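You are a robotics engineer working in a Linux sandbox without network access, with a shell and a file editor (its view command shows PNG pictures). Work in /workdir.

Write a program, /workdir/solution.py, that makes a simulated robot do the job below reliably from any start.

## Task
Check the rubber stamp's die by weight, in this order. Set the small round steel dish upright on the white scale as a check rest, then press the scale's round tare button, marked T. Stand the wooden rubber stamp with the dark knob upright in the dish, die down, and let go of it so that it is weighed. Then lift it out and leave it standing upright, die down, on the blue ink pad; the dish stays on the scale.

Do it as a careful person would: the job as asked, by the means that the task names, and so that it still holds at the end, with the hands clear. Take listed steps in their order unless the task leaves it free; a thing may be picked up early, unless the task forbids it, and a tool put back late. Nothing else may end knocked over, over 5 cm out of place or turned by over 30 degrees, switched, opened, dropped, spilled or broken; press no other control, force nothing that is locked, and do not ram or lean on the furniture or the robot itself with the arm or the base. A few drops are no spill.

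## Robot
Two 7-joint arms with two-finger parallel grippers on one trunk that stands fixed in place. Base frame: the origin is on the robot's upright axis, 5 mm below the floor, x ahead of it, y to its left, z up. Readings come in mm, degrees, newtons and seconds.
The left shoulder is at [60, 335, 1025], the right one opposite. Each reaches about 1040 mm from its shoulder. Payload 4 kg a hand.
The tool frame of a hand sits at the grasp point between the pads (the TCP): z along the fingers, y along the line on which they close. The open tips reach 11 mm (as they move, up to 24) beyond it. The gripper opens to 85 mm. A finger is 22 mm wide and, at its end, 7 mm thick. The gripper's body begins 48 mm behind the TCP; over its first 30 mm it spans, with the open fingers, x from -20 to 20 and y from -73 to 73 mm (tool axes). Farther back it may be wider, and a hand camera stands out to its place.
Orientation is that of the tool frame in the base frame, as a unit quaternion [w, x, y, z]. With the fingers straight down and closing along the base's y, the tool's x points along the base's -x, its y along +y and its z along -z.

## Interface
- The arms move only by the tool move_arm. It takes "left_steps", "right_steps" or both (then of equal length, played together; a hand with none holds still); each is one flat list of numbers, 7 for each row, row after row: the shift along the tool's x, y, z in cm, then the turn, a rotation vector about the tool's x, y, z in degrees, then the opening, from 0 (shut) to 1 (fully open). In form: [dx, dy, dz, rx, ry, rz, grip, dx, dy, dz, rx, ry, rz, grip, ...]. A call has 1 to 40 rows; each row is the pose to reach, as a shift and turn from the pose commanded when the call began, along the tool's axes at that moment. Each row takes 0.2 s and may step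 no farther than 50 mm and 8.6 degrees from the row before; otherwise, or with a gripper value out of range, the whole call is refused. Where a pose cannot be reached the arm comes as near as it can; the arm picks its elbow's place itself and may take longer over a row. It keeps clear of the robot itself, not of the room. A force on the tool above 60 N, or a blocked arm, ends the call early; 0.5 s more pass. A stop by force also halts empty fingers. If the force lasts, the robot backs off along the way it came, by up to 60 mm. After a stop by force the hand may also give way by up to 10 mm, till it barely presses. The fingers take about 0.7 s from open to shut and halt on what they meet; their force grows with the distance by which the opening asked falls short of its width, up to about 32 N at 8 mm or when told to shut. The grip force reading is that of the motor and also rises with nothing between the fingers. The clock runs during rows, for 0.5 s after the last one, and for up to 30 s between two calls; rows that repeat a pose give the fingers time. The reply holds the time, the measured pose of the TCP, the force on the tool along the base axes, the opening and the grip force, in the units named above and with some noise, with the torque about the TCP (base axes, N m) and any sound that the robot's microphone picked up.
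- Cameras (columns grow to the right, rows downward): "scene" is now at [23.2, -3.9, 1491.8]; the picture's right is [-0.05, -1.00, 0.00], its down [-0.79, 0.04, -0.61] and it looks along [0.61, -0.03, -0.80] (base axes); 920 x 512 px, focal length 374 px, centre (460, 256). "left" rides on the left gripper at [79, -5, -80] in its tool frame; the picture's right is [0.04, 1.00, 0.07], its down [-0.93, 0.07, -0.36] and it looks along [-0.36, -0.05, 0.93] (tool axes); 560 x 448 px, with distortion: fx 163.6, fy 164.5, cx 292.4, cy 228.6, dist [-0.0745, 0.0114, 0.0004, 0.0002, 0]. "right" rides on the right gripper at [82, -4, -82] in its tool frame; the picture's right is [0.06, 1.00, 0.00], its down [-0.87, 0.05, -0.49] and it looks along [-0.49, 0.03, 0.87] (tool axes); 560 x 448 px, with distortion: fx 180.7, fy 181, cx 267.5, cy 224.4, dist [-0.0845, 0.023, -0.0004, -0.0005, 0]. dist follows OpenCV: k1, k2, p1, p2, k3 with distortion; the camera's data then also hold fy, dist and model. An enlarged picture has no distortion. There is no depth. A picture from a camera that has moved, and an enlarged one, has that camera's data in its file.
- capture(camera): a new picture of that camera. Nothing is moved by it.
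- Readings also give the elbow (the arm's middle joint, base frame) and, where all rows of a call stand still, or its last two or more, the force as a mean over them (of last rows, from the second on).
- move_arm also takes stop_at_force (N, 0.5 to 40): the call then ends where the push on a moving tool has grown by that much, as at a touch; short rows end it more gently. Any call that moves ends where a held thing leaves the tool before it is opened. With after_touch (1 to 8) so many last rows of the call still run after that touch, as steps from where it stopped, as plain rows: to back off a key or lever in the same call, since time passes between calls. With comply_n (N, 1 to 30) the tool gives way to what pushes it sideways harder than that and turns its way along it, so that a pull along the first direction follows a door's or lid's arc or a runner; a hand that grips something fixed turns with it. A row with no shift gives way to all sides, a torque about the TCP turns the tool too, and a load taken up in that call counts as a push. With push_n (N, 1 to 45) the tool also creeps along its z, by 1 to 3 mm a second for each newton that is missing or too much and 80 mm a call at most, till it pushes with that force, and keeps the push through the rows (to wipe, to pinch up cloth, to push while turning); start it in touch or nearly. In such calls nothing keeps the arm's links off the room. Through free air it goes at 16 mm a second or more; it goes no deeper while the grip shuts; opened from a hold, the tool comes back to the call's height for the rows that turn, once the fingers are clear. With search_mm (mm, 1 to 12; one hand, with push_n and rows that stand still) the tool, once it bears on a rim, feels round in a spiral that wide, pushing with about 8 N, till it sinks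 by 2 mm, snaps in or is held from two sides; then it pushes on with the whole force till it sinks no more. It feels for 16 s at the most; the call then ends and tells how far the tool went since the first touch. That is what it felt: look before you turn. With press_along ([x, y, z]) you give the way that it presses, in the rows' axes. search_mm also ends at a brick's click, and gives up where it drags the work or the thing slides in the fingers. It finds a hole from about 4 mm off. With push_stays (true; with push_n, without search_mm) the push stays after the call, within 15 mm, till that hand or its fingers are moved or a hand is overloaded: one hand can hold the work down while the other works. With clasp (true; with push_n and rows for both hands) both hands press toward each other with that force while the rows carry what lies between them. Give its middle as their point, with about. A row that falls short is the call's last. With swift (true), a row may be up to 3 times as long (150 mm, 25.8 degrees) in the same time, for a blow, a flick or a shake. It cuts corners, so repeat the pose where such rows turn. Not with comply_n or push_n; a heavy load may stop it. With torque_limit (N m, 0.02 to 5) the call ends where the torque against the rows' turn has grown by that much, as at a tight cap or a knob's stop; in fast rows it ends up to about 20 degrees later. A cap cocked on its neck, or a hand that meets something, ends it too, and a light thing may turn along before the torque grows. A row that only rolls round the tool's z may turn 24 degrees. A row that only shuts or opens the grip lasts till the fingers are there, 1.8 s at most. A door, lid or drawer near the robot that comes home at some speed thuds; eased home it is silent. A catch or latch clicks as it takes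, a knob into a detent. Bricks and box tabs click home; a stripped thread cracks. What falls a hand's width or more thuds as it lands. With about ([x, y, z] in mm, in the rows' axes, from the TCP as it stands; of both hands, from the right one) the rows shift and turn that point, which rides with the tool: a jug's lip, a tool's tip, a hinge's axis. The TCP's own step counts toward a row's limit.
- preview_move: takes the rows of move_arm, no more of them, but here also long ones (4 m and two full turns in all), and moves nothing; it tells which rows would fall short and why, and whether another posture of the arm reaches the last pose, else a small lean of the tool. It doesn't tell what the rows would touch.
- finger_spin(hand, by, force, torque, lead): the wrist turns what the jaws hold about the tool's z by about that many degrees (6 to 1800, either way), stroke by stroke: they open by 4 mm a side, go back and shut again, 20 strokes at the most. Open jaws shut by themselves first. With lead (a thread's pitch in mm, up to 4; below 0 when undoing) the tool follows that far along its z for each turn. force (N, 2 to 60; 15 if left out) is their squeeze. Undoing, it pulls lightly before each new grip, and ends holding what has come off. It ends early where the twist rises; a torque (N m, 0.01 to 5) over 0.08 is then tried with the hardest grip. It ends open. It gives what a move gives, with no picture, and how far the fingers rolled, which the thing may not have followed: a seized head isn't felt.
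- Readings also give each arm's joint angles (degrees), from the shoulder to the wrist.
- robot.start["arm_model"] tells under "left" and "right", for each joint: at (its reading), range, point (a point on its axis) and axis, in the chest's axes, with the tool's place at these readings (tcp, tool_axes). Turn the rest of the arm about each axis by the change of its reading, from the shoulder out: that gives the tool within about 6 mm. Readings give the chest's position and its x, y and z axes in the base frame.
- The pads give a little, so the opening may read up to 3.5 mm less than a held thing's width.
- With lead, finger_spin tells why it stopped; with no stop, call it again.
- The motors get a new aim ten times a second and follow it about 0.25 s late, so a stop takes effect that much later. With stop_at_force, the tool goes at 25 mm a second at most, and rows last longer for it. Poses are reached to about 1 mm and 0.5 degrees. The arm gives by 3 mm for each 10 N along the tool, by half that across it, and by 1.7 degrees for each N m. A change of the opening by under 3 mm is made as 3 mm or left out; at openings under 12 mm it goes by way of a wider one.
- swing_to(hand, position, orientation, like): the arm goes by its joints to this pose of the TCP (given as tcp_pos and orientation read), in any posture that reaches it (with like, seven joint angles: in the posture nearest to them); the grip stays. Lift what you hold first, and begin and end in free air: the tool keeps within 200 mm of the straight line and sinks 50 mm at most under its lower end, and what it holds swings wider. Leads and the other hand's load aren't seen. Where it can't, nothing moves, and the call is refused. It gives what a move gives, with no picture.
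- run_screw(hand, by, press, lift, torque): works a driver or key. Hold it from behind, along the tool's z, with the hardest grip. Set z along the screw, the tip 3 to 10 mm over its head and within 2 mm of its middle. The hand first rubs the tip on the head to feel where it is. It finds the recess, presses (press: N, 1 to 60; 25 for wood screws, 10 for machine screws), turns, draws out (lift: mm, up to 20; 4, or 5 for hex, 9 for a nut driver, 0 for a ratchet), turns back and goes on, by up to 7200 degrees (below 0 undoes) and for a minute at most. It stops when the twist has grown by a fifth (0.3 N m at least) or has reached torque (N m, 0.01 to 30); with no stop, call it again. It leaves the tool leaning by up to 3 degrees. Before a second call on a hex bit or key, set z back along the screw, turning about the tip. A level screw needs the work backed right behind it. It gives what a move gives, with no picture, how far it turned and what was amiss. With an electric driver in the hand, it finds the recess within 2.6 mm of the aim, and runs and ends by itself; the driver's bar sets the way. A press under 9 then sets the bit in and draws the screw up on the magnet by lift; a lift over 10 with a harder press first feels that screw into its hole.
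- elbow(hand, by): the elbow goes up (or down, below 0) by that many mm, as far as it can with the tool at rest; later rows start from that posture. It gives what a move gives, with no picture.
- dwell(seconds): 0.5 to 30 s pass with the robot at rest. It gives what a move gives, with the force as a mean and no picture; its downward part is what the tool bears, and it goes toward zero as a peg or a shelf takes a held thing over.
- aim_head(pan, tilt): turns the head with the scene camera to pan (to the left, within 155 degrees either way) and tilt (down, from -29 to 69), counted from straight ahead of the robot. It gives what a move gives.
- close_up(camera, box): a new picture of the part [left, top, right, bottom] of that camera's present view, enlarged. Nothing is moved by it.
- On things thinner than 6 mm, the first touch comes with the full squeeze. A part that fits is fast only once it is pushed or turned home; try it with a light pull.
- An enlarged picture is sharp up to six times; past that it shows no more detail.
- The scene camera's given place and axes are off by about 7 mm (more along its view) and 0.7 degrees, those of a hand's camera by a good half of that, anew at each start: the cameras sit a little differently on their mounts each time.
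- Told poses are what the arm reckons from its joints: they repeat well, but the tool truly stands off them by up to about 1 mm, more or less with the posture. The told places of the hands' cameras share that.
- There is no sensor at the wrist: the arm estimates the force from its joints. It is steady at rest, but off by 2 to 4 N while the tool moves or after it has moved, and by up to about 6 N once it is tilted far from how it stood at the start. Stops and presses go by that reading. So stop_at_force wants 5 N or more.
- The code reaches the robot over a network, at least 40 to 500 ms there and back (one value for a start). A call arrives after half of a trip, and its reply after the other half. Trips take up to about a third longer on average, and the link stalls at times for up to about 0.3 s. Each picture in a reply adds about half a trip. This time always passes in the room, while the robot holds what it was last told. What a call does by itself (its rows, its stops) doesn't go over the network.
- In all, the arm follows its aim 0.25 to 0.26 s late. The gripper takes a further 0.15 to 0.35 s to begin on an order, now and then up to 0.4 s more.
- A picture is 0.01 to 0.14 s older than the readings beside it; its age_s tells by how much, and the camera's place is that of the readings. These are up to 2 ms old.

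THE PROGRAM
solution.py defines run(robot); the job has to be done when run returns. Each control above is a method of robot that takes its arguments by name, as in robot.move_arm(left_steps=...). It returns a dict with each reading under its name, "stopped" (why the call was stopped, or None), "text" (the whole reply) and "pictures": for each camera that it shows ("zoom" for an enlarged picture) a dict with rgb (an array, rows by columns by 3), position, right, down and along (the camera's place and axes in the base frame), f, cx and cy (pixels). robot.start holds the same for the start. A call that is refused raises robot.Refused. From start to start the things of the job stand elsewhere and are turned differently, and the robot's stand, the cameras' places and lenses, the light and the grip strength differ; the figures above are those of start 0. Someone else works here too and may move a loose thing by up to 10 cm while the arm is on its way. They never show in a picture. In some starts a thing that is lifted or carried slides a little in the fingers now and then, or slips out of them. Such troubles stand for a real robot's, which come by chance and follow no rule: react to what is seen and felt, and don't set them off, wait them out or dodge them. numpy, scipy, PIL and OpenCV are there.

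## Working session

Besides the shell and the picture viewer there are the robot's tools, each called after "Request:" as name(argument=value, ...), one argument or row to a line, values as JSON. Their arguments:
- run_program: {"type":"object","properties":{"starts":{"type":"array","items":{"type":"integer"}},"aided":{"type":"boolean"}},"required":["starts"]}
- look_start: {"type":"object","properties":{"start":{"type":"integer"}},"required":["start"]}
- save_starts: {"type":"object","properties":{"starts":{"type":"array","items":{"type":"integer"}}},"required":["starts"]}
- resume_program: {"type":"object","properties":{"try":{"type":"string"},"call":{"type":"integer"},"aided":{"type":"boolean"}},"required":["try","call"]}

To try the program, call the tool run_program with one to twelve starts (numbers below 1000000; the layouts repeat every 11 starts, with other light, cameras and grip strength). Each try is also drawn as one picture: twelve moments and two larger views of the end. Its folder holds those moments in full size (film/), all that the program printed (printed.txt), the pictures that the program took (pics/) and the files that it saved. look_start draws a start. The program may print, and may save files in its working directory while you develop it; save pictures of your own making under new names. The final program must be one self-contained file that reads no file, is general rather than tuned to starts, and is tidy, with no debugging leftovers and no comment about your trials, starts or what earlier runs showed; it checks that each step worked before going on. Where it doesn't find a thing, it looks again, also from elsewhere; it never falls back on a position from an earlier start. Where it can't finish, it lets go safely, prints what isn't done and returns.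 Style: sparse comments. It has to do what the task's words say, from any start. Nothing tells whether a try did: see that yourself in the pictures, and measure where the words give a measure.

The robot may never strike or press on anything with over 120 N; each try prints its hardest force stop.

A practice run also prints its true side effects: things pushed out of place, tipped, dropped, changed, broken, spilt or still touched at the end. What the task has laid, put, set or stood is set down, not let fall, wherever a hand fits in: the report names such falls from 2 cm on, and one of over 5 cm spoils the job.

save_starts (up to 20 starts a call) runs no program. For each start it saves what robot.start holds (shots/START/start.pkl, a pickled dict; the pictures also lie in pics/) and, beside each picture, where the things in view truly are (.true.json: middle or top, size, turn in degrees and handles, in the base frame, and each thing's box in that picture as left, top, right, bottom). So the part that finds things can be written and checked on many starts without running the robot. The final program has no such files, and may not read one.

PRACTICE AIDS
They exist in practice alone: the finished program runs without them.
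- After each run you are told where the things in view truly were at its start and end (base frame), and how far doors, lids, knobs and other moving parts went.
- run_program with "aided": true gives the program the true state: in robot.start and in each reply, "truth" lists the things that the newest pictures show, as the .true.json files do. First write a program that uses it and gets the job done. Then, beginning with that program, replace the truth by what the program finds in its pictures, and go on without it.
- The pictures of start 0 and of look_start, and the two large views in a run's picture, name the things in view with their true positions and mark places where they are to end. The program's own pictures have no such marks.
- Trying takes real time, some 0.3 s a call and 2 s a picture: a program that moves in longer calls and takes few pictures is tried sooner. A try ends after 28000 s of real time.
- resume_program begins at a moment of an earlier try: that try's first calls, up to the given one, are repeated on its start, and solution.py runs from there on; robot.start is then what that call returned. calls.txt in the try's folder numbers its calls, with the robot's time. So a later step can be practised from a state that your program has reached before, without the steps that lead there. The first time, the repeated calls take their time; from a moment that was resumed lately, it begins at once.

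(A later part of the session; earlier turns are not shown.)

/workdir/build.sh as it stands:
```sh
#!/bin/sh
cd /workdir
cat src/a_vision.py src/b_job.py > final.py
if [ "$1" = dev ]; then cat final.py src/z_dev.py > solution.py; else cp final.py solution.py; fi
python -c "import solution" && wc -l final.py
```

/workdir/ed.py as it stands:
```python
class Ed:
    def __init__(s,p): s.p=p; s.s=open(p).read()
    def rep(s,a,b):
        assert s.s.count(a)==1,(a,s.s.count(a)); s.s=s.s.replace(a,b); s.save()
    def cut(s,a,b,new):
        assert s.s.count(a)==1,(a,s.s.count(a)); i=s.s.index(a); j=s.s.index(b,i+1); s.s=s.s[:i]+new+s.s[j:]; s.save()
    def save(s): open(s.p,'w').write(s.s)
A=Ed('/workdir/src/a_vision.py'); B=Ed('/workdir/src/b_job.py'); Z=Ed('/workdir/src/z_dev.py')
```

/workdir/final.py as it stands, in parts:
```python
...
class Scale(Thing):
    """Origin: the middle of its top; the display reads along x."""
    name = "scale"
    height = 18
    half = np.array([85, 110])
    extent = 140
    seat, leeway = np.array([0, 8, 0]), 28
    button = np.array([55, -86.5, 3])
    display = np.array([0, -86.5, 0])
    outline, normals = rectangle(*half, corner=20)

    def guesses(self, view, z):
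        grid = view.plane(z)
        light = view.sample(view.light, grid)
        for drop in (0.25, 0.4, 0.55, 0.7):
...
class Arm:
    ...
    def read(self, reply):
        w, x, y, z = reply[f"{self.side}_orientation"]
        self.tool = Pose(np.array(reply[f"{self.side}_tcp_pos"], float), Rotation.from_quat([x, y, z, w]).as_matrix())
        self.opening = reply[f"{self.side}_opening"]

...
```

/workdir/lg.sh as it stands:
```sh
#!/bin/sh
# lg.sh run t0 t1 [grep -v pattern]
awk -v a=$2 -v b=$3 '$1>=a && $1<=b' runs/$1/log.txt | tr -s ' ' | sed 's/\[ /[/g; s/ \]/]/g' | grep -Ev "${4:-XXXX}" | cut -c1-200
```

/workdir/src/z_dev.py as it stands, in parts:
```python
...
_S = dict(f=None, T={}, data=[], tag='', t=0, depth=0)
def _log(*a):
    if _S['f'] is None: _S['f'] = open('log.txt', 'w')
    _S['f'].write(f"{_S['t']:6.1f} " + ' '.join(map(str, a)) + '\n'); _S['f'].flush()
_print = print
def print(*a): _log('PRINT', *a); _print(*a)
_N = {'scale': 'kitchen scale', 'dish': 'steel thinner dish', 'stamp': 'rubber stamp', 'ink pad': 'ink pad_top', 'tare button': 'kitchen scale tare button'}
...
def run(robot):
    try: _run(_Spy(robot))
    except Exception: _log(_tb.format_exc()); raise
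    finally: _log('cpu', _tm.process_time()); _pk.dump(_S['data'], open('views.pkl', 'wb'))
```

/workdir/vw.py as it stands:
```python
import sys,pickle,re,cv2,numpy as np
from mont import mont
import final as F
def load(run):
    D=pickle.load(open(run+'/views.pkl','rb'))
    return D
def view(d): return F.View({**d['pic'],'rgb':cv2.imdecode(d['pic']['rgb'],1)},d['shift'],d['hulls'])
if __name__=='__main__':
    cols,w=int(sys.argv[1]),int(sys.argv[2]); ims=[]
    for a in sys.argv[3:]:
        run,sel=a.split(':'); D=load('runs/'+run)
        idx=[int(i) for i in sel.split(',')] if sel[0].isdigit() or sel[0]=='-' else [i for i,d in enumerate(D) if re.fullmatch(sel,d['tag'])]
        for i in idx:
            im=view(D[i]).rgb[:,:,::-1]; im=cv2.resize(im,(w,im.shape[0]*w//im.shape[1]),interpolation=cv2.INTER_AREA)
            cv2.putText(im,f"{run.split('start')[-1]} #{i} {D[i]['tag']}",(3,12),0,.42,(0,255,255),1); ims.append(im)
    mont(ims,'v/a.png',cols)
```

Request:
run_program(
  starts=[10,16,24,19,30,31,32,33,34,35,36,37],
  aided=true,
)

```text
start 10: the program crashed; ended at 119 s after 75 calls; force stops 0; side effects: none; picture: runs/009_start10/film.png
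truly, at the start (base frame, mm): steel thinner dish middle [697.0, -225.0, 776.0], turned -170.0 degrees; kitchen scale middle [681.0, -25.0, 765.0], turned -25.0 degrees; kitchen scale tare button middle [695.0, -126.0, 775.0], slid to -0.0 (shut 0.0, open 2.0); rubber stamp middle [727.0, 234.0, 795.0], turned -112.0 degrees; ink pad top [614.0, 465.0, 770.0], turned 176.0 degrees
truly, at the end (base frame, mm): steel thinner dish middle [685.0, -18.0, 794.0], turned -147.0 degrees; kitchen scale middle [681.0, -25.0, 765.0], turned -25.0 degrees; rubber stamp middle [727.0, 234.0, 795.0], turned -112.0 degrees; ink pad top [614.0, 465.0, 770.0], turned 176.0 degrees; ink pad middle [611.0, 430.0, 764.0], turned 176.0 degrees
truly, parts that move: kitchen scale tare button slides from 0 (shut) to 2 (open) mm: -0 at the start, -0 to 1.5 on the way, -0 at the end; left bench drawer slides from 0 (shut) to 320 (open) mm: 0 at the start, 0 to 0 on the way, 0 at the end
Not done: weigh the stamp in the dish; stand the stamp on the ink pad
Traceback (most recent call last):
  File "solution.py", line 1113, in run
    try: _run(_Spy(robot))
         ~~~~^^^^^^^^^^^^^
  File "solution.py", line 1048, in run
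    job.work()
    ~~~~~~~~^^
  File "solution.py", line 718, in work
    self.steps[self.done][1]()
    ~~~~~~~~~~~~~~~~~~~~~~~~^^
  File "solution.py", line 761, in weigh
    self.require_dish(SCALE.room)
                      ^^^^^^^^^^
AttributeError: 'Scale' object has no attribute 'room'

start 16: the program crashed; ended at 185 s after 115 calls; force stops 0; side effects: none; picture: runs/009_start16/film.png
truly, at the start (base frame, mm): steel thinner dish middle [720.0, -408.0, 768.0], turned 27.0 degrees; kitchen scale middle [794.0, -10.0, 757.0], turned -66.0 degrees; kitchen scale tare button middle [738.0, -94.0, 767.0], slid to -0.0 (shut 0.0, open 2.0); rubber stamp middle [631.0, 233.0, 786.0], turned -122.0 degrees; ink pad top [651.0, 435.0, 761.0], turned 125.0 degrees; ink pad middle [622.0, 414.0, 756.0], turned 125.0 degrees
truly, at the end (base frame, mm): steel thinner dish middle [799.0, -5.0, 786.0], turned 70.0 degrees; kitchen scale middle [795.0, -9.0, 757.0], turned -66.0 degrees; kitchen scale tare button middle [738.0, -94.0, 767.0], slid to -0.0 (shut 0.0, open 2.0); rubber stamp middle [631.0, 233.0, 786.0], turned -122.0 degrees; ink pad top [651.0, 435.0, 761.0], turned 125.0 degrees; ink pad middle [622.0, 414.0, 756.0], turned 125.0 degrees
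truly, parts that move: kitchen scale tare button slides from 0 (shut) to 2 (open) mm: -0 at the start, -0 to 2 on the way, -0 at the end; left bench drawer slides from 0 (shut) to 320 (open) mm: 0 at the start, 0 to 0 on the way, 0 at the end
Setback: the dish is no longer where it was
Setback: the dish slipped out of the fingers
Not done: weigh the stamp in the dish; stand the stamp on the ink pad
Traceback (most recent call last):
  File "solution.py", line 1113, in run
    try: _run(_Spy(robot))
         ~~~~^^^^^^^^^^^^^
  File "solution.py", line 1048, in run
    job.work()
    ~~~~~~~~^^
  File "solution.py", line 718, in work
    self.steps[self.done][1]()
    ~~~~~~~~~~~~~~~~~~~~~~~~^^
  File "solution.py", line 761, in weigh
    self.require_dish(SCALE.room)
                      ^^^^^^^^^^
AttributeError: 'Scale' object has no attribute 'room'

start 24: the program crashed; ended at 121 s after 74 calls; force stops 0; side effects: none; picture: runs/009_start24/film.png
truly, at the start (base frame, mm): steel thinner dish middle [789.0, -289.0, 762.0], turned 119.0 degrees; kitchen scale middle [692.0, -49.0, 750.0], turned -90.0 degrees; kitchen scale tare button middle [605.0, -103.0, 761.0], slid to -0.0 (shut 0.0, open 2.0); rubber stamp middle [676.0, 266.0, 780.0], turned 46.0 degrees; ink pad top [749.0, 600.0, 755.0], turned 84.0 degrees; paddle tin middle [690.0, -871.0, 796.0], turned -86.0 degrees
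truly, at the end (base frame, mm): steel thinner dish middle [699.0, -49.0, 780.0], turned 135.0 degrees; kitchen scale middle [692.0, -49.0, 750.0], turned -90.0 degrees; kitchen scale tare button middle [605.0, -103.0, 761.0], slid to -0.0 (shut 0.0, open 2.0); rubber stamp middle [676.0, 266.0, 780.0], turned 46.0 degrees; ink pad top [749.0, 600.0, 755.0], turned 84.0 degrees
truly, parts that move: kitchen scale tare button slides from 0 (shut) to 2 (open) mm: -0 at the start, -0 to 2 on the way, -0 at the end; left bench drawer slides from 0 (shut) to 320 (open) mm: 0 at the start, 0 to 0 on the way, 0 at the end
Not done: weigh the stamp in the dish; stand the stamp on the ink pad
Traceback (most recent call last):
  File "solution.py", line 1113, in run
    try: _run(_Spy(robot))
         ~~~~^^^^^^^^^^^^^
  File "solution.py", line 1048, in run
    job.work()
    ~~~~~~~~^^
  File "solution.py", line 718, in work
    self.steps[self.done][1]()
    ~~~~~~~~~~~~~~~~~~~~~~~~^^
  File "solution.py", line 761, in weigh
    self.require_dish(SCALE.room)
                      ^^^^^^^^^^
AttributeError: 'Scale' object has no attribute 'room'

start 19: the program crashed; ended at 118 s after 75 calls; force stops 0; side effects: none; picture: runs/009_start19/film.png
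truly, at the start (base frame, mm): steel thinner dish middle [628.0, -378.0, 779.0], turned 77.0 degrees; kitchen scale middle [665.0, -16.0, 768.0], turned -85.0 degrees; kitchen scale tare button middle [584.0, -78.0, 778.0], slid to -0.0 (shut 0.0, open 2.0); rubber stamp middle [733.0, 264.0, 798.0], turned 120.0 degrees; ink pad top [615.0, 398.0, 773.0], turned -103.0 degrees; ink pad middle [650.0, 390.0, 767.0], turned -103.0 degrees; left bench drawer middle [697.0, 63.0, 605.0], slid to 0.0 (shut 0.0, open 320.0)
truly, at the end (base frame, mm): steel thinner dish middle [673.0, -16.0, 797.0], turned 111.0 degrees; kitchen scale middle [665.0, -16.0, 768.0], turned -85.0 degrees; kitchen scale tare button middle [584.0, -78.0, 778.0], slid to -0.0 (shut 0.0, open 2.0); rubber stamp middle [733.0, 264.0, 798.0], turned 120.0 degrees; ink pad top [615.0, 398.0, 773.0], turned -103.0 degrees; ink pad middle [650.0, 390.0, 767.0], turned -103.0 degrees
truly, parts that move: kitchen scale tare button slides from 0 (shut) to 2 (open) mm: -0 at the start, -0 to 1.6 on the way, -0 at the end; left bench drawer slides from 0 (shut) to 320 (open) mm: 0 at the start, 0 to 0 on the way, 0 at the end
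Not done: weigh the stamp in the dish; stand the stamp on the ink pad
Traceback (most recent call last):
  File "solution.py", line 1113, in run
    try: _run(_Spy(robot))
         ~~~~^^^^^^^^^^^^^
  File "solution.py", line 1048, in run
    job.work()
    ~~~~~~~~^^
  File "solution.py", line 718, in work
    self.steps[self.done][1]()
    ~~~~~~~~~~~~~~~~~~~~~~~~^^
  File "solution.py", line 761, in weigh
    self.require_dish(SCALE.room)
                      ^^^^^^^^^^
AttributeError: 'Scale' object has no attribute 'room'

start 30: the program crashed; ended at 121 s after 75 calls; force stops 0; side effects: none; picture: runs/009_start30/film.png
truly, at the start (base frame, mm): steel thinner dish middle [628.0, -378.0, 779.0], turned 77.0 degrees; kitchen scale middle [665.0, -16.0, 768.0], turned -85.0 degrees; kitchen scale tare button middle [584.0, -78.0, 778.0], slid to -0.0 (shut 0.0, open 2.0); rubber stamp middle [733.0, 264.0, 798.0], turned 120.0 degrees; ink pad top [615.0, 398.0, 773.0], turned -103.0 degrees
truly, at the end (base frame, mm): steel thinner dish middle [674.0, -16.0, 797.0], turned 109.0 degrees; kitchen scale middle [665.0, -16.0, 768.0], turned -85.0 degrees; kitchen scale tare button middle [584.0, -78.0, 778.0], slid to -0.0 (shut 0.0, open 2.0); rubber stamp middle [733.0, 264.0, 798.0], turned 120.0 degrees; ink pad top [615.0, 398.0, 773.0], turned -103.0 degrees; ink pad middle [650.0, 390.0, 767.0], turned -103.0 degrees
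truly, parts that move: kitchen scale tare button slides from 0 (shut) to 2 (open) mm: -0 at the start, -0 to 1 on the way, -0 at the end; left bench drawer slides from 0 (shut) to 320 (open) mm: 0 at the start, 0 to 0 on the way, 0 at the end
Not done: weigh the stamp in the dish; stand the stamp on the ink pad
Traceback (most recent call last):
  File "solution.py", line 1113, in run
    try: _run(_Spy(robot))
         ~~~~^^^^^^^^^^^^^
  File "solution.py", line 1048, in run
    job.work()
    ~~~~~~~~^^
  File "solution.py", line 718, in work
    self.steps[self.done][1]()
    ~~~~~~~~~~~~~~~~~~~~~~~~^^
  File "solution.py", line 761, in weigh
    self.require_dish(SCALE.room)
                      ^^^^^^^^^^
AttributeError: 'Scale' object has no attribute 'room'

start 31: the program crashed; ended at 293 s after 203 calls; force stops 0; side effects: none; picture: runs/009_start31/film.png
truly, at the start (base frame, mm): steel thinner dish middle [696.0, -451.0, 778.0], turned 139.0 degrees; kitchen scale middle [654.0, -106.0, 767.0], turned -93.0 degrees; kitchen scale tare button middle [565.0, -156.0, 777.0], slid to -0.0 (shut 0.0, open 2.0); rubber stamp middle [677.0, 78.0, 797.0], turned 136.0 degrees; ink pad top [611.0, 255.0, 772.0], turned 9.0 degrees; ink pad middle [605.0, 291.0, 766.0], turned 9.0 degrees
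truly, at the end (base frame, mm): steel thinner dish middle [664.0, -107.0, 796.0], turned 156.0 degrees; kitchen scale middle [655.0, -106.0, 767.0], turned -93.0 degrees; kitchen scale tare button middle [566.0, -156.0, 777.0], slid to -0.0 (shut 0.0, open 2.0); rubber stamp middle [677.0, 78.0, 797.0], turned 136.0 degrees; ink pad top [611.0, 255.0, 772.0], turned 9.0 degrees; ink pad middle [605.0, 291.0, 766.0], turned 9.0 degrees
truly, parts that move: kitchen scale tare button slides from 0 (shut) to 2 (open) mm: -0 at the start, -0 to 2 on the way, -0 at the end; left bench drawer slides from 0 (shut) to 320 (open) mm: 0 at the start, 0 to 0 on the way, 0 at the end
Setback: the dish slipped out of the fingers
Setback: the display does not show zero
Setback: the dish has left its place on the scale
Not done: weigh the stamp in the dish; stand the stamp on the ink pad
Traceback (most recent call last):
  File "solution.py", line 1113, in run
    try: _run(_Spy(robot))
         ~~~~^^^^^^^^^^^^^
  File "solution.py", line 1048, in run
    job.work()
    ~~~~~~~~^^
  File "solution.py", line 718, in work
    self.steps[self.done][1]()
    ~~~~~~~~~~~~~~~~~~~~~~~~^^
  File "solution.py", line 761, in weigh
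    self.require_dish(SCALE.room)
                      ^^^^^^^^^^
AttributeError: 'Scale' object has no attribute 'room'

start 32: the program crashed; ended at 140 s after 92 calls; force stops 0; side effects: none; picture: runs/009_start32/film.png
truly, at the start (base frame, mm): steel thinner dish middle [697.0, -225.0, 776.0], turned -170.0 degrees; kitchen scale middle [681.0, -25.0, 765.0], turned -25.0 degrees; rubber stamp middle [727.0, 234.0, 795.0], turned -112.0 degrees; ink pad top [614.0, 465.0, 770.0], turned 176.0 degrees
truly, at the end (base frame, mm): steel thinner dish middle [685.0, -18.0, 794.0], turned -149.0 degrees; kitchen scale middle [681.0, -25.0, 765.0], turned -25.0 degrees; rubber stamp middle [727.0, 234.0, 795.0], turned -112.0 degrees; ink pad top [614.0, 465.0, 770.0], turned 176.0 degrees; ink pad middle [611.0, 430.0, 764.0], turned 176.0 degrees
truly, parts that move: kitchen scale tare button slides from 0 (shut) to 2 (open) mm: -0 at the start, -0 to 2 on the way, -0 at the end; left bench drawer slides from 0 (shut) to 320 (open) mm: 0 at the start, 0 to 0 on the way, 0 at the end
Setback: the dish is no longer where it was
Not done: weigh the stamp in the dish; stand the stamp on the ink pad
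Traceback (most recent call last):
  File "solution.py", line 1113, in run
    try: _run(_Spy(robot))
         ~~~~^^^^^^^^^^^^^
  File "solution.py", line 1048, in run
    job.work()
    ~~~~~~~~^^
  File "solution.py", line 718, in work
    self.steps[self.done][1]()
    ~~~~~~~~~~~~~~~~~~~~~~~~^^
  File "solution.py", line 761, in weigh
    self.require_dish(SCALE.room)
                      ^^^^^^^^^^
AttributeError: 'Scale' object has no attribute 'room'

start 33: the program crashed; ended at 136 s after 74 calls; force stops 0; side effects: none; picture: runs/009_start33/film.png
truly, at the start (base frame, mm): steel thinner dish middle [647.0, -511.0, 775.0], turned -57.0 degrees; kitchen scale middle [661.0, -125.0, 764.0], turned -90.0 degrees; kitchen scale tare button middle [575.0, -180.0, 774.0], slid to -0.0 (shut 0.0, open 2.0); rubber stamp middle [574.0, 107.0, 794.0], turned 100.0 degrees; ink pad top [676.0, 427.0, 769.0], turned 87.0 degrees; ink pad middle [641.0, 429.0, 763.0], turned 87.0 degrees; left bench drawer middle [681.0, 47.0, 601.0], slid to 0.0 (shut 0.0, open 320.0)
truly, at the end (base frame, mm): steel thinner dish middle [670.0, -125.0, 793.0], turned -13.0 degrees; kitchen scale middle [661.0, -125.0, 764.0], turned -90.0 degrees; kitchen scale tare button middle [575.0, -180.0, 774.0], slid to -0.0 (shut 0.0, open 2.0); rubber stamp middle [574.0, 107.0, 794.0], turned 100.0 degrees; ink pad top [676.0, 427.0, 769.0], turned 87.0 degrees; ink pad middle [641.0, 429.0, 763.0], turned 87.0 degrees
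truly, parts that move: kitchen scale tare button slides from 0 (shut) to 2 (open) mm: -0 at the start, -0 to 1.2 on the way, -0 at the end; left bench drawer slides from 0 (shut) to 320 (open) mm: 0 at the start, 0 to 0 on the way, 0 at the end
Not done: weigh the stamp in the dish; stand the stamp on the ink pad
Traceback (most recent call last):
  File "solution.py", line 1113, in run
    try: _run(_Spy(robot))
         ~~~~^^^^^^^^^^^^^
  File "solution.py", line 1048, in run
    job.work()
    ~~~~~~~~^^
  File "solution.py", line 718, in work
    self.steps[self.done][1]()
    ~~~~~~~~~~~~~~~~~~~~~~~~^^
  File "solution.py", line 761, in weigh
    self.require_dish(SCALE.room)
                      ^^^^^^^^^^
AttributeError: 'Scale' object has no attribute 'room'

start 34: the program crashed; ended at 129 s after 74 calls; force stops 0; side effects: none; picture: runs/009_start34/film.png
truly, at the start (base frame, mm): steel thinner dish middle [742.0, -510.0, 777.0], turned -11.0 degrees; kitchen scale middle [638.0, -187.0, 766.0], turned 76.0 degrees; kitchen scale tare button middle [735.0, -155.0, 776.0], slid to -0.0 (shut 0.0, open 2.0); rubber stamp middle [686.0, -25.0, 796.0], turned 15.0 degrees; ink pad top [635.0, 206.0, 771.0], turned -123.0 degrees; ink pad middle [665.0, 186.0, 765.0], turned -123.0 degrees; rubber band middle [694.0, -746.0, 759.0]; checked cloth middle [844.0, -282.0, 759.0], its own corners [[820.0, -148.0, 759.0], [780.0, -413.0, 759.0], [759.0, -383.0, 761.0], [844.0, -136.0, 760.0]], 50% lying open; rubber band middle [708.0, -774.0, 758.0]; small red bottle middle [782.0, -740.0, 768.0], turned -139.0 degrees
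truly, at the end (base frame, mm): steel thinner dish middle [630.0, -187.0, 795.0], turned 25.0 degrees; kitchen scale middle [638.0, -187.0, 766.0], turned 76.0 degrees; rubber stamp middle [686.0, -25.0, 796.0], turned 15.0 degrees; ink pad top [635.0, 206.0, 771.0], turned -123.0 degrees; ink pad middle [665.0, 186.0, 765.0], turned -123.0 degrees
truly, parts that move: kitchen scale tare button slides from 0 (shut) to 2 (open) mm: -0 at the start, -0 to 2 on the way, -0 at the end; left bench drawer slides from 0 (shut) to 320 (open) mm: 0 at the start, 0 to 0 on the way, 0 at the end
Not done: weigh the stamp in the dish; stand the stamp on the ink pad
Traceback (most recent call last):
  File "solution.py", line 1113, in run
    try: _run(_Spy(robot))
         ~~~~^^^^^^^^^^^^^
  File "solution.py", line 1048, in run
    job.work()
    ~~~~~~~~^^
  File "solution.py", line 718, in work
    self.steps[self.done][1]()
    ~~~~~~~~~~~~~~~~~~~~~~~~^^
  File "solution.py", line 761, in weigh
    self.require_dish(SCALE.room)
                      ^^^^^^^^^^
AttributeError: 'Scale' object has no attribute 'room'

start 35: the program crashed; ended at 159 s after 74 calls; force stops 0; side effects: none; picture: runs/009_start35/film.png
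truly, at the start (base frame, mm): steel thinner dish middle [789.0, -289.0, 762.0], turned 119.0 degrees; kitchen scale middle [692.0, -49.0, 750.0], turned -90.0 degrees; kitchen scale tare button middle [605.0, -103.0, 761.0], slid to -0.0 (shut 0.0, open 2.0); rubber stamp middle [676.0, 266.0, 780.0], turned 46.0 degrees; ink pad top [749.0, 600.0, 755.0], turned 84.0 degrees; wooden ink paddle middle [719.0, -869.0, 857.0], turned -86.0 degrees; paddle tin middle [690.0, -871.0, 796.0], turned -86.0 degrees
truly, at the end (base frame, mm): steel thinner dish middle [698.0, -50.0, 780.0], turned 134.0 degrees; kitchen scale middle [692.0, -49.0, 750.0], turned -90.0 degrees; kitchen scale tare button middle [605.0, -103.0, 761.0], slid to -0.0 (shut 0.0, open 2.0); rubber stamp middle [676.0, 266.0, 780.0], turned 46.0 degrees; ink pad top [749.0, 600.0, 755.0], turned 84.0 degrees
truly, parts that move: kitchen scale tare button slides from 0 (shut) to 2 (open) mm: -0 at the start, -0 to 0.6 on the way, -0 at the end; left bench drawer slides from 0 (shut) to 320 (open) mm: 0 at the start, 0 to 0 on the way, 0 at the end
Not done: weigh the stamp in the dish; stand the stamp on the ink pad
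Traceback (most recent call last):
  File "solution.py", line 1113, in run
    try: _run(_Spy(robot))
         ~~~~^^^^^^^^^^^^^
  File "solution.py", line 1048, in run
    job.work()
    ~~~~~~~~^^
  File "solution.py", line 718, in work
    self.steps[self.done][1]()
    ~~~~~~~~~~~~~~~~~~~~~~~~^^
  File "solution.py", line 761, in weigh
    self.require_dish(SCALE.room)
                      ^^^^^^^^^^
AttributeError: 'Scale' object has no attribute 'room'

start 36: the program crashed; ended at 127 s after 75 calls; force stops 0; side effects: none; picture: runs/009_start36/film.png
truly, at the start (base frame, mm): steel thinner dish middle [805.0, -356.0, 778.0], turned -37.0 degrees; kitchen scale middle [655.0, -26.0, 767.0], turned 27.0 degrees; rubber stamp middle [608.0, 406.0, 797.0], turned -137.0 degrees; ink pad top [674.0, 568.0, 772.0], turned 76.0 degrees
truly, at the end (base frame, mm): steel thinner dish middle [652.0, -20.0, 796.0], turned -7.0 degrees; kitchen scale middle [655.0, -26.0, 767.0], turned 27.0 degrees; rubber stamp middle [608.0, 406.0, 797.0], turned -137.0 degrees; ink pad top [674.0, 568.0, 772.0], turned 76.0 degrees
truly, parts that move: kitchen scale tare button slides from 0 (shut) to 2 (open) mm: -0 at the start, -0 to 2 on the way, -0 at the end; left bench drawer slides from 0 (shut) to 320 (open) mm: 0 at the start, 0 to 0 on the way, 0 at the end
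Not done: weigh the stamp in the dish; stand the stamp on the ink pad
Traceback (most recent call last):
  File "solution.py", line 1113, in run
    try: _run(_Spy(robot))
         ~~~~^^^^^^^^^^^^^
  File "solution.py", line 1048, in run
    job.work()
    ~~~~~~~~^^
  File "solution.py", line 718, in work
    self.steps[self.done][1]()
    ~~~~~~~~~~~~~~~~~~~~~~~~^^
  File "solution.py", line 761, in weigh
    self.require_dish(SCALE.room)
                      ^^^^^^^^^^
AttributeError: 'Scale' object has no attribute 'room'

start 37: the program crashed; ended at 131 s after 75 calls; force stops 0; side effects: none; picture: runs/009_start37/film.png
truly, at the start (base frame, mm): steel thinner dish middle [821.0, -362.0, 777.0], turned 0.0 degrees; kitchen scale middle [708.0, -26.0, 766.0], turned 159.0 degrees; kitchen scale tare button middle [688.0, 74.0, 776.0], slid to -0.0 (shut 0.0, open 2.0); rubber stamp middle [641.0, 209.0, 796.0], turned 25.0 degrees; ink pad top [602.0, 269.0, 771.0], turned 21.0 degrees; ink pad middle [589.0, 303.0, 765.0], turned 21.0 degrees
truly, at the end (base frame, mm): steel thinner dish middle [705.0, -33.0, 795.0], turned 30.0 degrees; kitchen scale middle [708.0, -26.0, 766.0], turned 159.0 degrees; kitchen scale tare button middle [688.0, 74.0, 776.0], slid to -0.0 (shut 0.0, open 2.0); rubber stamp middle [641.0, 209.0, 796.0], turned 25.0 degrees; ink pad top [602.0, 269.0, 771.0], turned 21.0 degrees; ink pad middle [589.0, 303.0, 765.0], turned 21.0 degrees
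truly, parts that move: kitchen scale tare button slides from 0 (shut) to 2 (open) mm: -0 at the start, -0 to 1.2 on the way, -0 at the end; left bench drawer slides from 0 (shut) to 320 (open) mm: 0 at the start, 0 to 0 on the way, 0 at the end
Not done: weigh the stamp in the dish; stand the stamp on the ink pad
Traceback (most recent call last):
  File "solution.py", line 1113, in run
    try: _run(_Spy(robot))
         ~~~~^^^^^^^^^^^^^
  File "solution.py", line 1048, in run
    job.work()
    ~~~~~~~~^^
  File "solution.py", line 718, in work
    self.steps[self.done][1]()
    ~~~~~~~~~~~~~~~~~~~~~~~~^^
  File "solution.py", line 761, in weigh
    self.require_dish(SCALE.room)
                      ^^^^^^^^^^
AttributeError: 'Scale' object has no attribute 'room'
```

```bash
cd /workdir && python - <<'EOF'
from ed import *
A.rep("seat, leeway = np.array([0, 8, 0]), 28","seat, leeway, room = np.array([0, 8, 0]), 28, 50")
Z.rep("except Exception: _log(_tb.format_exc()); raise","except Exception as e: _log(_tb.format_exc()); _print('CRASH', repr(e))")
Z.rep("def print(*a): _log('PRINT', *a); _print(*a)","def print(*a): _log('PRINT', *a); _S['np'] = _S.get('np', 0) + 1; (_S['np'] < 6 or 'one' in a[0][:9]) and _print(*a)")
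EOF
cat > lint.py <<'EOF'
import ast,re,final
src=open('final.py').read(); t=ast.parse(src)
stored={n.attr for n in ast.walk(t) if isinstance(n,ast.Attribute) and isinstance(n.ctx,ast.Store)}
known=stored|{a for c in vars(final).values() if isinstance(c,type) and c.__module__=='final' for a in [*dir(c),*getattr(c,'__annotations__',{})]}
for n in ast.walk(t):
    if isinstance(n,ast.Attribute) and isinstance(n.value,ast.Name):
        o=n.value.id
        if o.isupper() and not hasattr(getattr(final,o),n.attr): print('MISSING',o,n.attr,n.lineno)
        if o in('self','arm','thing','base','pose','tool','job','view','plan') and n.attr not in known: print('UNKNOWN',o,n.attr,n.lineno)
import builtins
bound={n.id for n in ast.walk(t) if isinstance(n,ast.Name) and isinstance(n.ctx,ast.Store)}|{n.arg for n in ast.walk(t) if isinstance(n,ast.arg)}|set(vars(final))|set(vars(builtins))
for n in ast.walk(t):
    if isinstance(n,ast.Name) and n.id not in bound: print('NAME',n.id,n.lineno)
    if isinstance(n,(ast.FunctionDef,ast.ClassDef)) and len(re.findall(r'\b'+n.name+r'\b',src))<2 and n.name!='run': print('UNUSED',n.name)
for i,l in enumerate(src.split('\n'),1):
    if len(l)>120: print('LONG',i)
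EOF
echo 'python lint.py' >> build.sh; ./build.sh dev; ./lg.sh 009_start31 40 240 ' find #| mo . [0-9]+ (\[|9)| sw |fit #.* (scale|dish)|inspect|confirm|shows_zero' | cut -c1-130; grep ZERO runs/009_start31/log.txt | sed 's/.*#//; s/ .*//' | head -16 | tr '\n' , | sed 's/,$//' > /tmp/i; python vw.py 6 220 009_start31:$(cat /tmp/i)
```

```text
1052 final.py
NAME varied 318
NAME varied 316
NAME trouble 734
LONG 914
 48.1 carry
 51.8 PRINT Setback: the dish slipped out of the fingers
 59.6 TRI [17, 19] scale [656. -106.1 767.3] y-93 t0 s1.000 q0.81 | y-93.0 t0 err [2. -0.1 0.3]
 65.6 TRI [21, 23] dish [692.5 -393.9 778.6] y-0 t0 s1.012 q0.78 | y143.0 t0 err [0.5 -0.9 0.6]
 65.6 PLAN 0.01 ('right', array([687.5, -349.6, 800.4]), array([-0., 30., 0.]), array([20., 30., 0.]))
 65.6 pick dish
 77.0 carry
 83.9 aim
 83.9 set_down
 89.7 mo r 32 5 [645.6 -70.8 820.] [20 30 0] o 6.4 J [23 43 -4 98 32 10 -35] E [328 -223 1331] row 20 (right hand): TOUCH; the 
 91.9 mo r 16 6 [645.7 -70.2 819.5] [20 30 0] o 6.4 J [22 43 -5 98 31 10 -34] E [331 -228 1331] row 8 (right hand): TOUCH; the 
 100.0 TRI [28, 30] dish [665. -106.9 797.2] y0 t0 s1.012 q0.83 | y164.0 t0 err [1. -0.9 1.2]
 105.3 TRI [32, 34] scale [655.6 -105.7 768.8] y-93 t0 s0.995 q0.80 | y-93.0 t0 err [1.6 0.3 1.8]
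 110.5 TRI [36, 38] dish [664.9 -106.7 797.6] y0 t0 s1.012 q0.83 | y164.0 t0 err [0.9 -0.7 1.6]
 110.5 press_button 10
 116.8 fit #39 tare button [567. -156. 778.7] y-93 t0 s0.995 q0.93 | yNone tNone err [2. -0. 1.7]
 126.1 mo r 23 10 [568.1 -155.3 803.9] [15 20 0] o 0.0 J [13 38 -9 108 29 15 -32] E [315 -275 1355] row 21 (right hand): TOUCH; th
 132.5 ZERO #40 False
 132.5 press_button 18
 136.9 fit #41 tare button [566.7 -156.2 778.7] y-93 t0 s0.995 q0.93 | yNone tNone err [1.7 -0.2 1.7]
 147.0 mo r 25 18 [567.4 -155.3 803.9] [15 20 0] o 0.0 J [14 38 -8 109 27 15 -30] E [313 -271 1356] row 24 (right hand): TOUCH; th
 153.2 ZERO #42 False
 153.2 press_button 28
 157.6 fit #43 tare button [566.8 -155.9 778.7] y-93 t0 s0.995 q0.93 | yNone tNone err [0.8 0.1 1.7]
 169.5 mo r 30 28 [566.9 -156.2 803.7] [15 20 0] o 0.0 J [14 38 -8 109 25 14 -28] E [313 -271 1356] row 30 (right hand): TOUCH; th
 175.9 ZERO #44 False
 175.9 press_button 40
 180.3 fit #45 tare button [566.8 -156.1 778.7] y-93 t0 s0.995 q0.93 | yNone tNone err [0.8 -0.1 1.7]
 193.2 mo r 35 40 [566.8 -155.6 803.5] [15 20 0] o 0.0 J [15 38 -7 109 24 14 -27] E [312 -267 1356] row 35 (right hand): TOUCH; th
 199.2 ZERO #46 None
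 200.5 ZERO #47 None
 202.5 ZERO #48 False
 202.5 PRINT Setback: the display does not show zero
 206.3 TRI [50, 52] scale [656.6 -105.6 767.3] y-93 t0 s1.001 q0.80 | y-93.0 t0 err [1.6 0.4 0.3]
 211.2 TRI [54, 56] dish [616.5 -78.3 797.6] y0 t1 s1.010 q0.80 | y164.0 t0 err [1.5 -0.3 1.6]
 211.2 PRINT Setback: the dish has left its place on the scale
 216.3 TRI [58, 60] scale [656.7 -105.9 766.9] y-93 t0 s1.002 q0.80 | y-93.0 t0 err [1.7 0.1 -0.1]
 221.2 TRI [62, 64] dish [616.6 -78.4 796.4] y-0 t1 s1.017 q0.80 | y164.0 t0 err [1.6 -0.4 0.4]
 221.2 PLAN 0.01 ('right', array([590. , -42.3, 818.3]), array([29.9, 30. , 0.]), array([20., 30., 0.]))
 221.2 pick dish
 232.1 carry
 234.8 aim
 234.8 set_down
```

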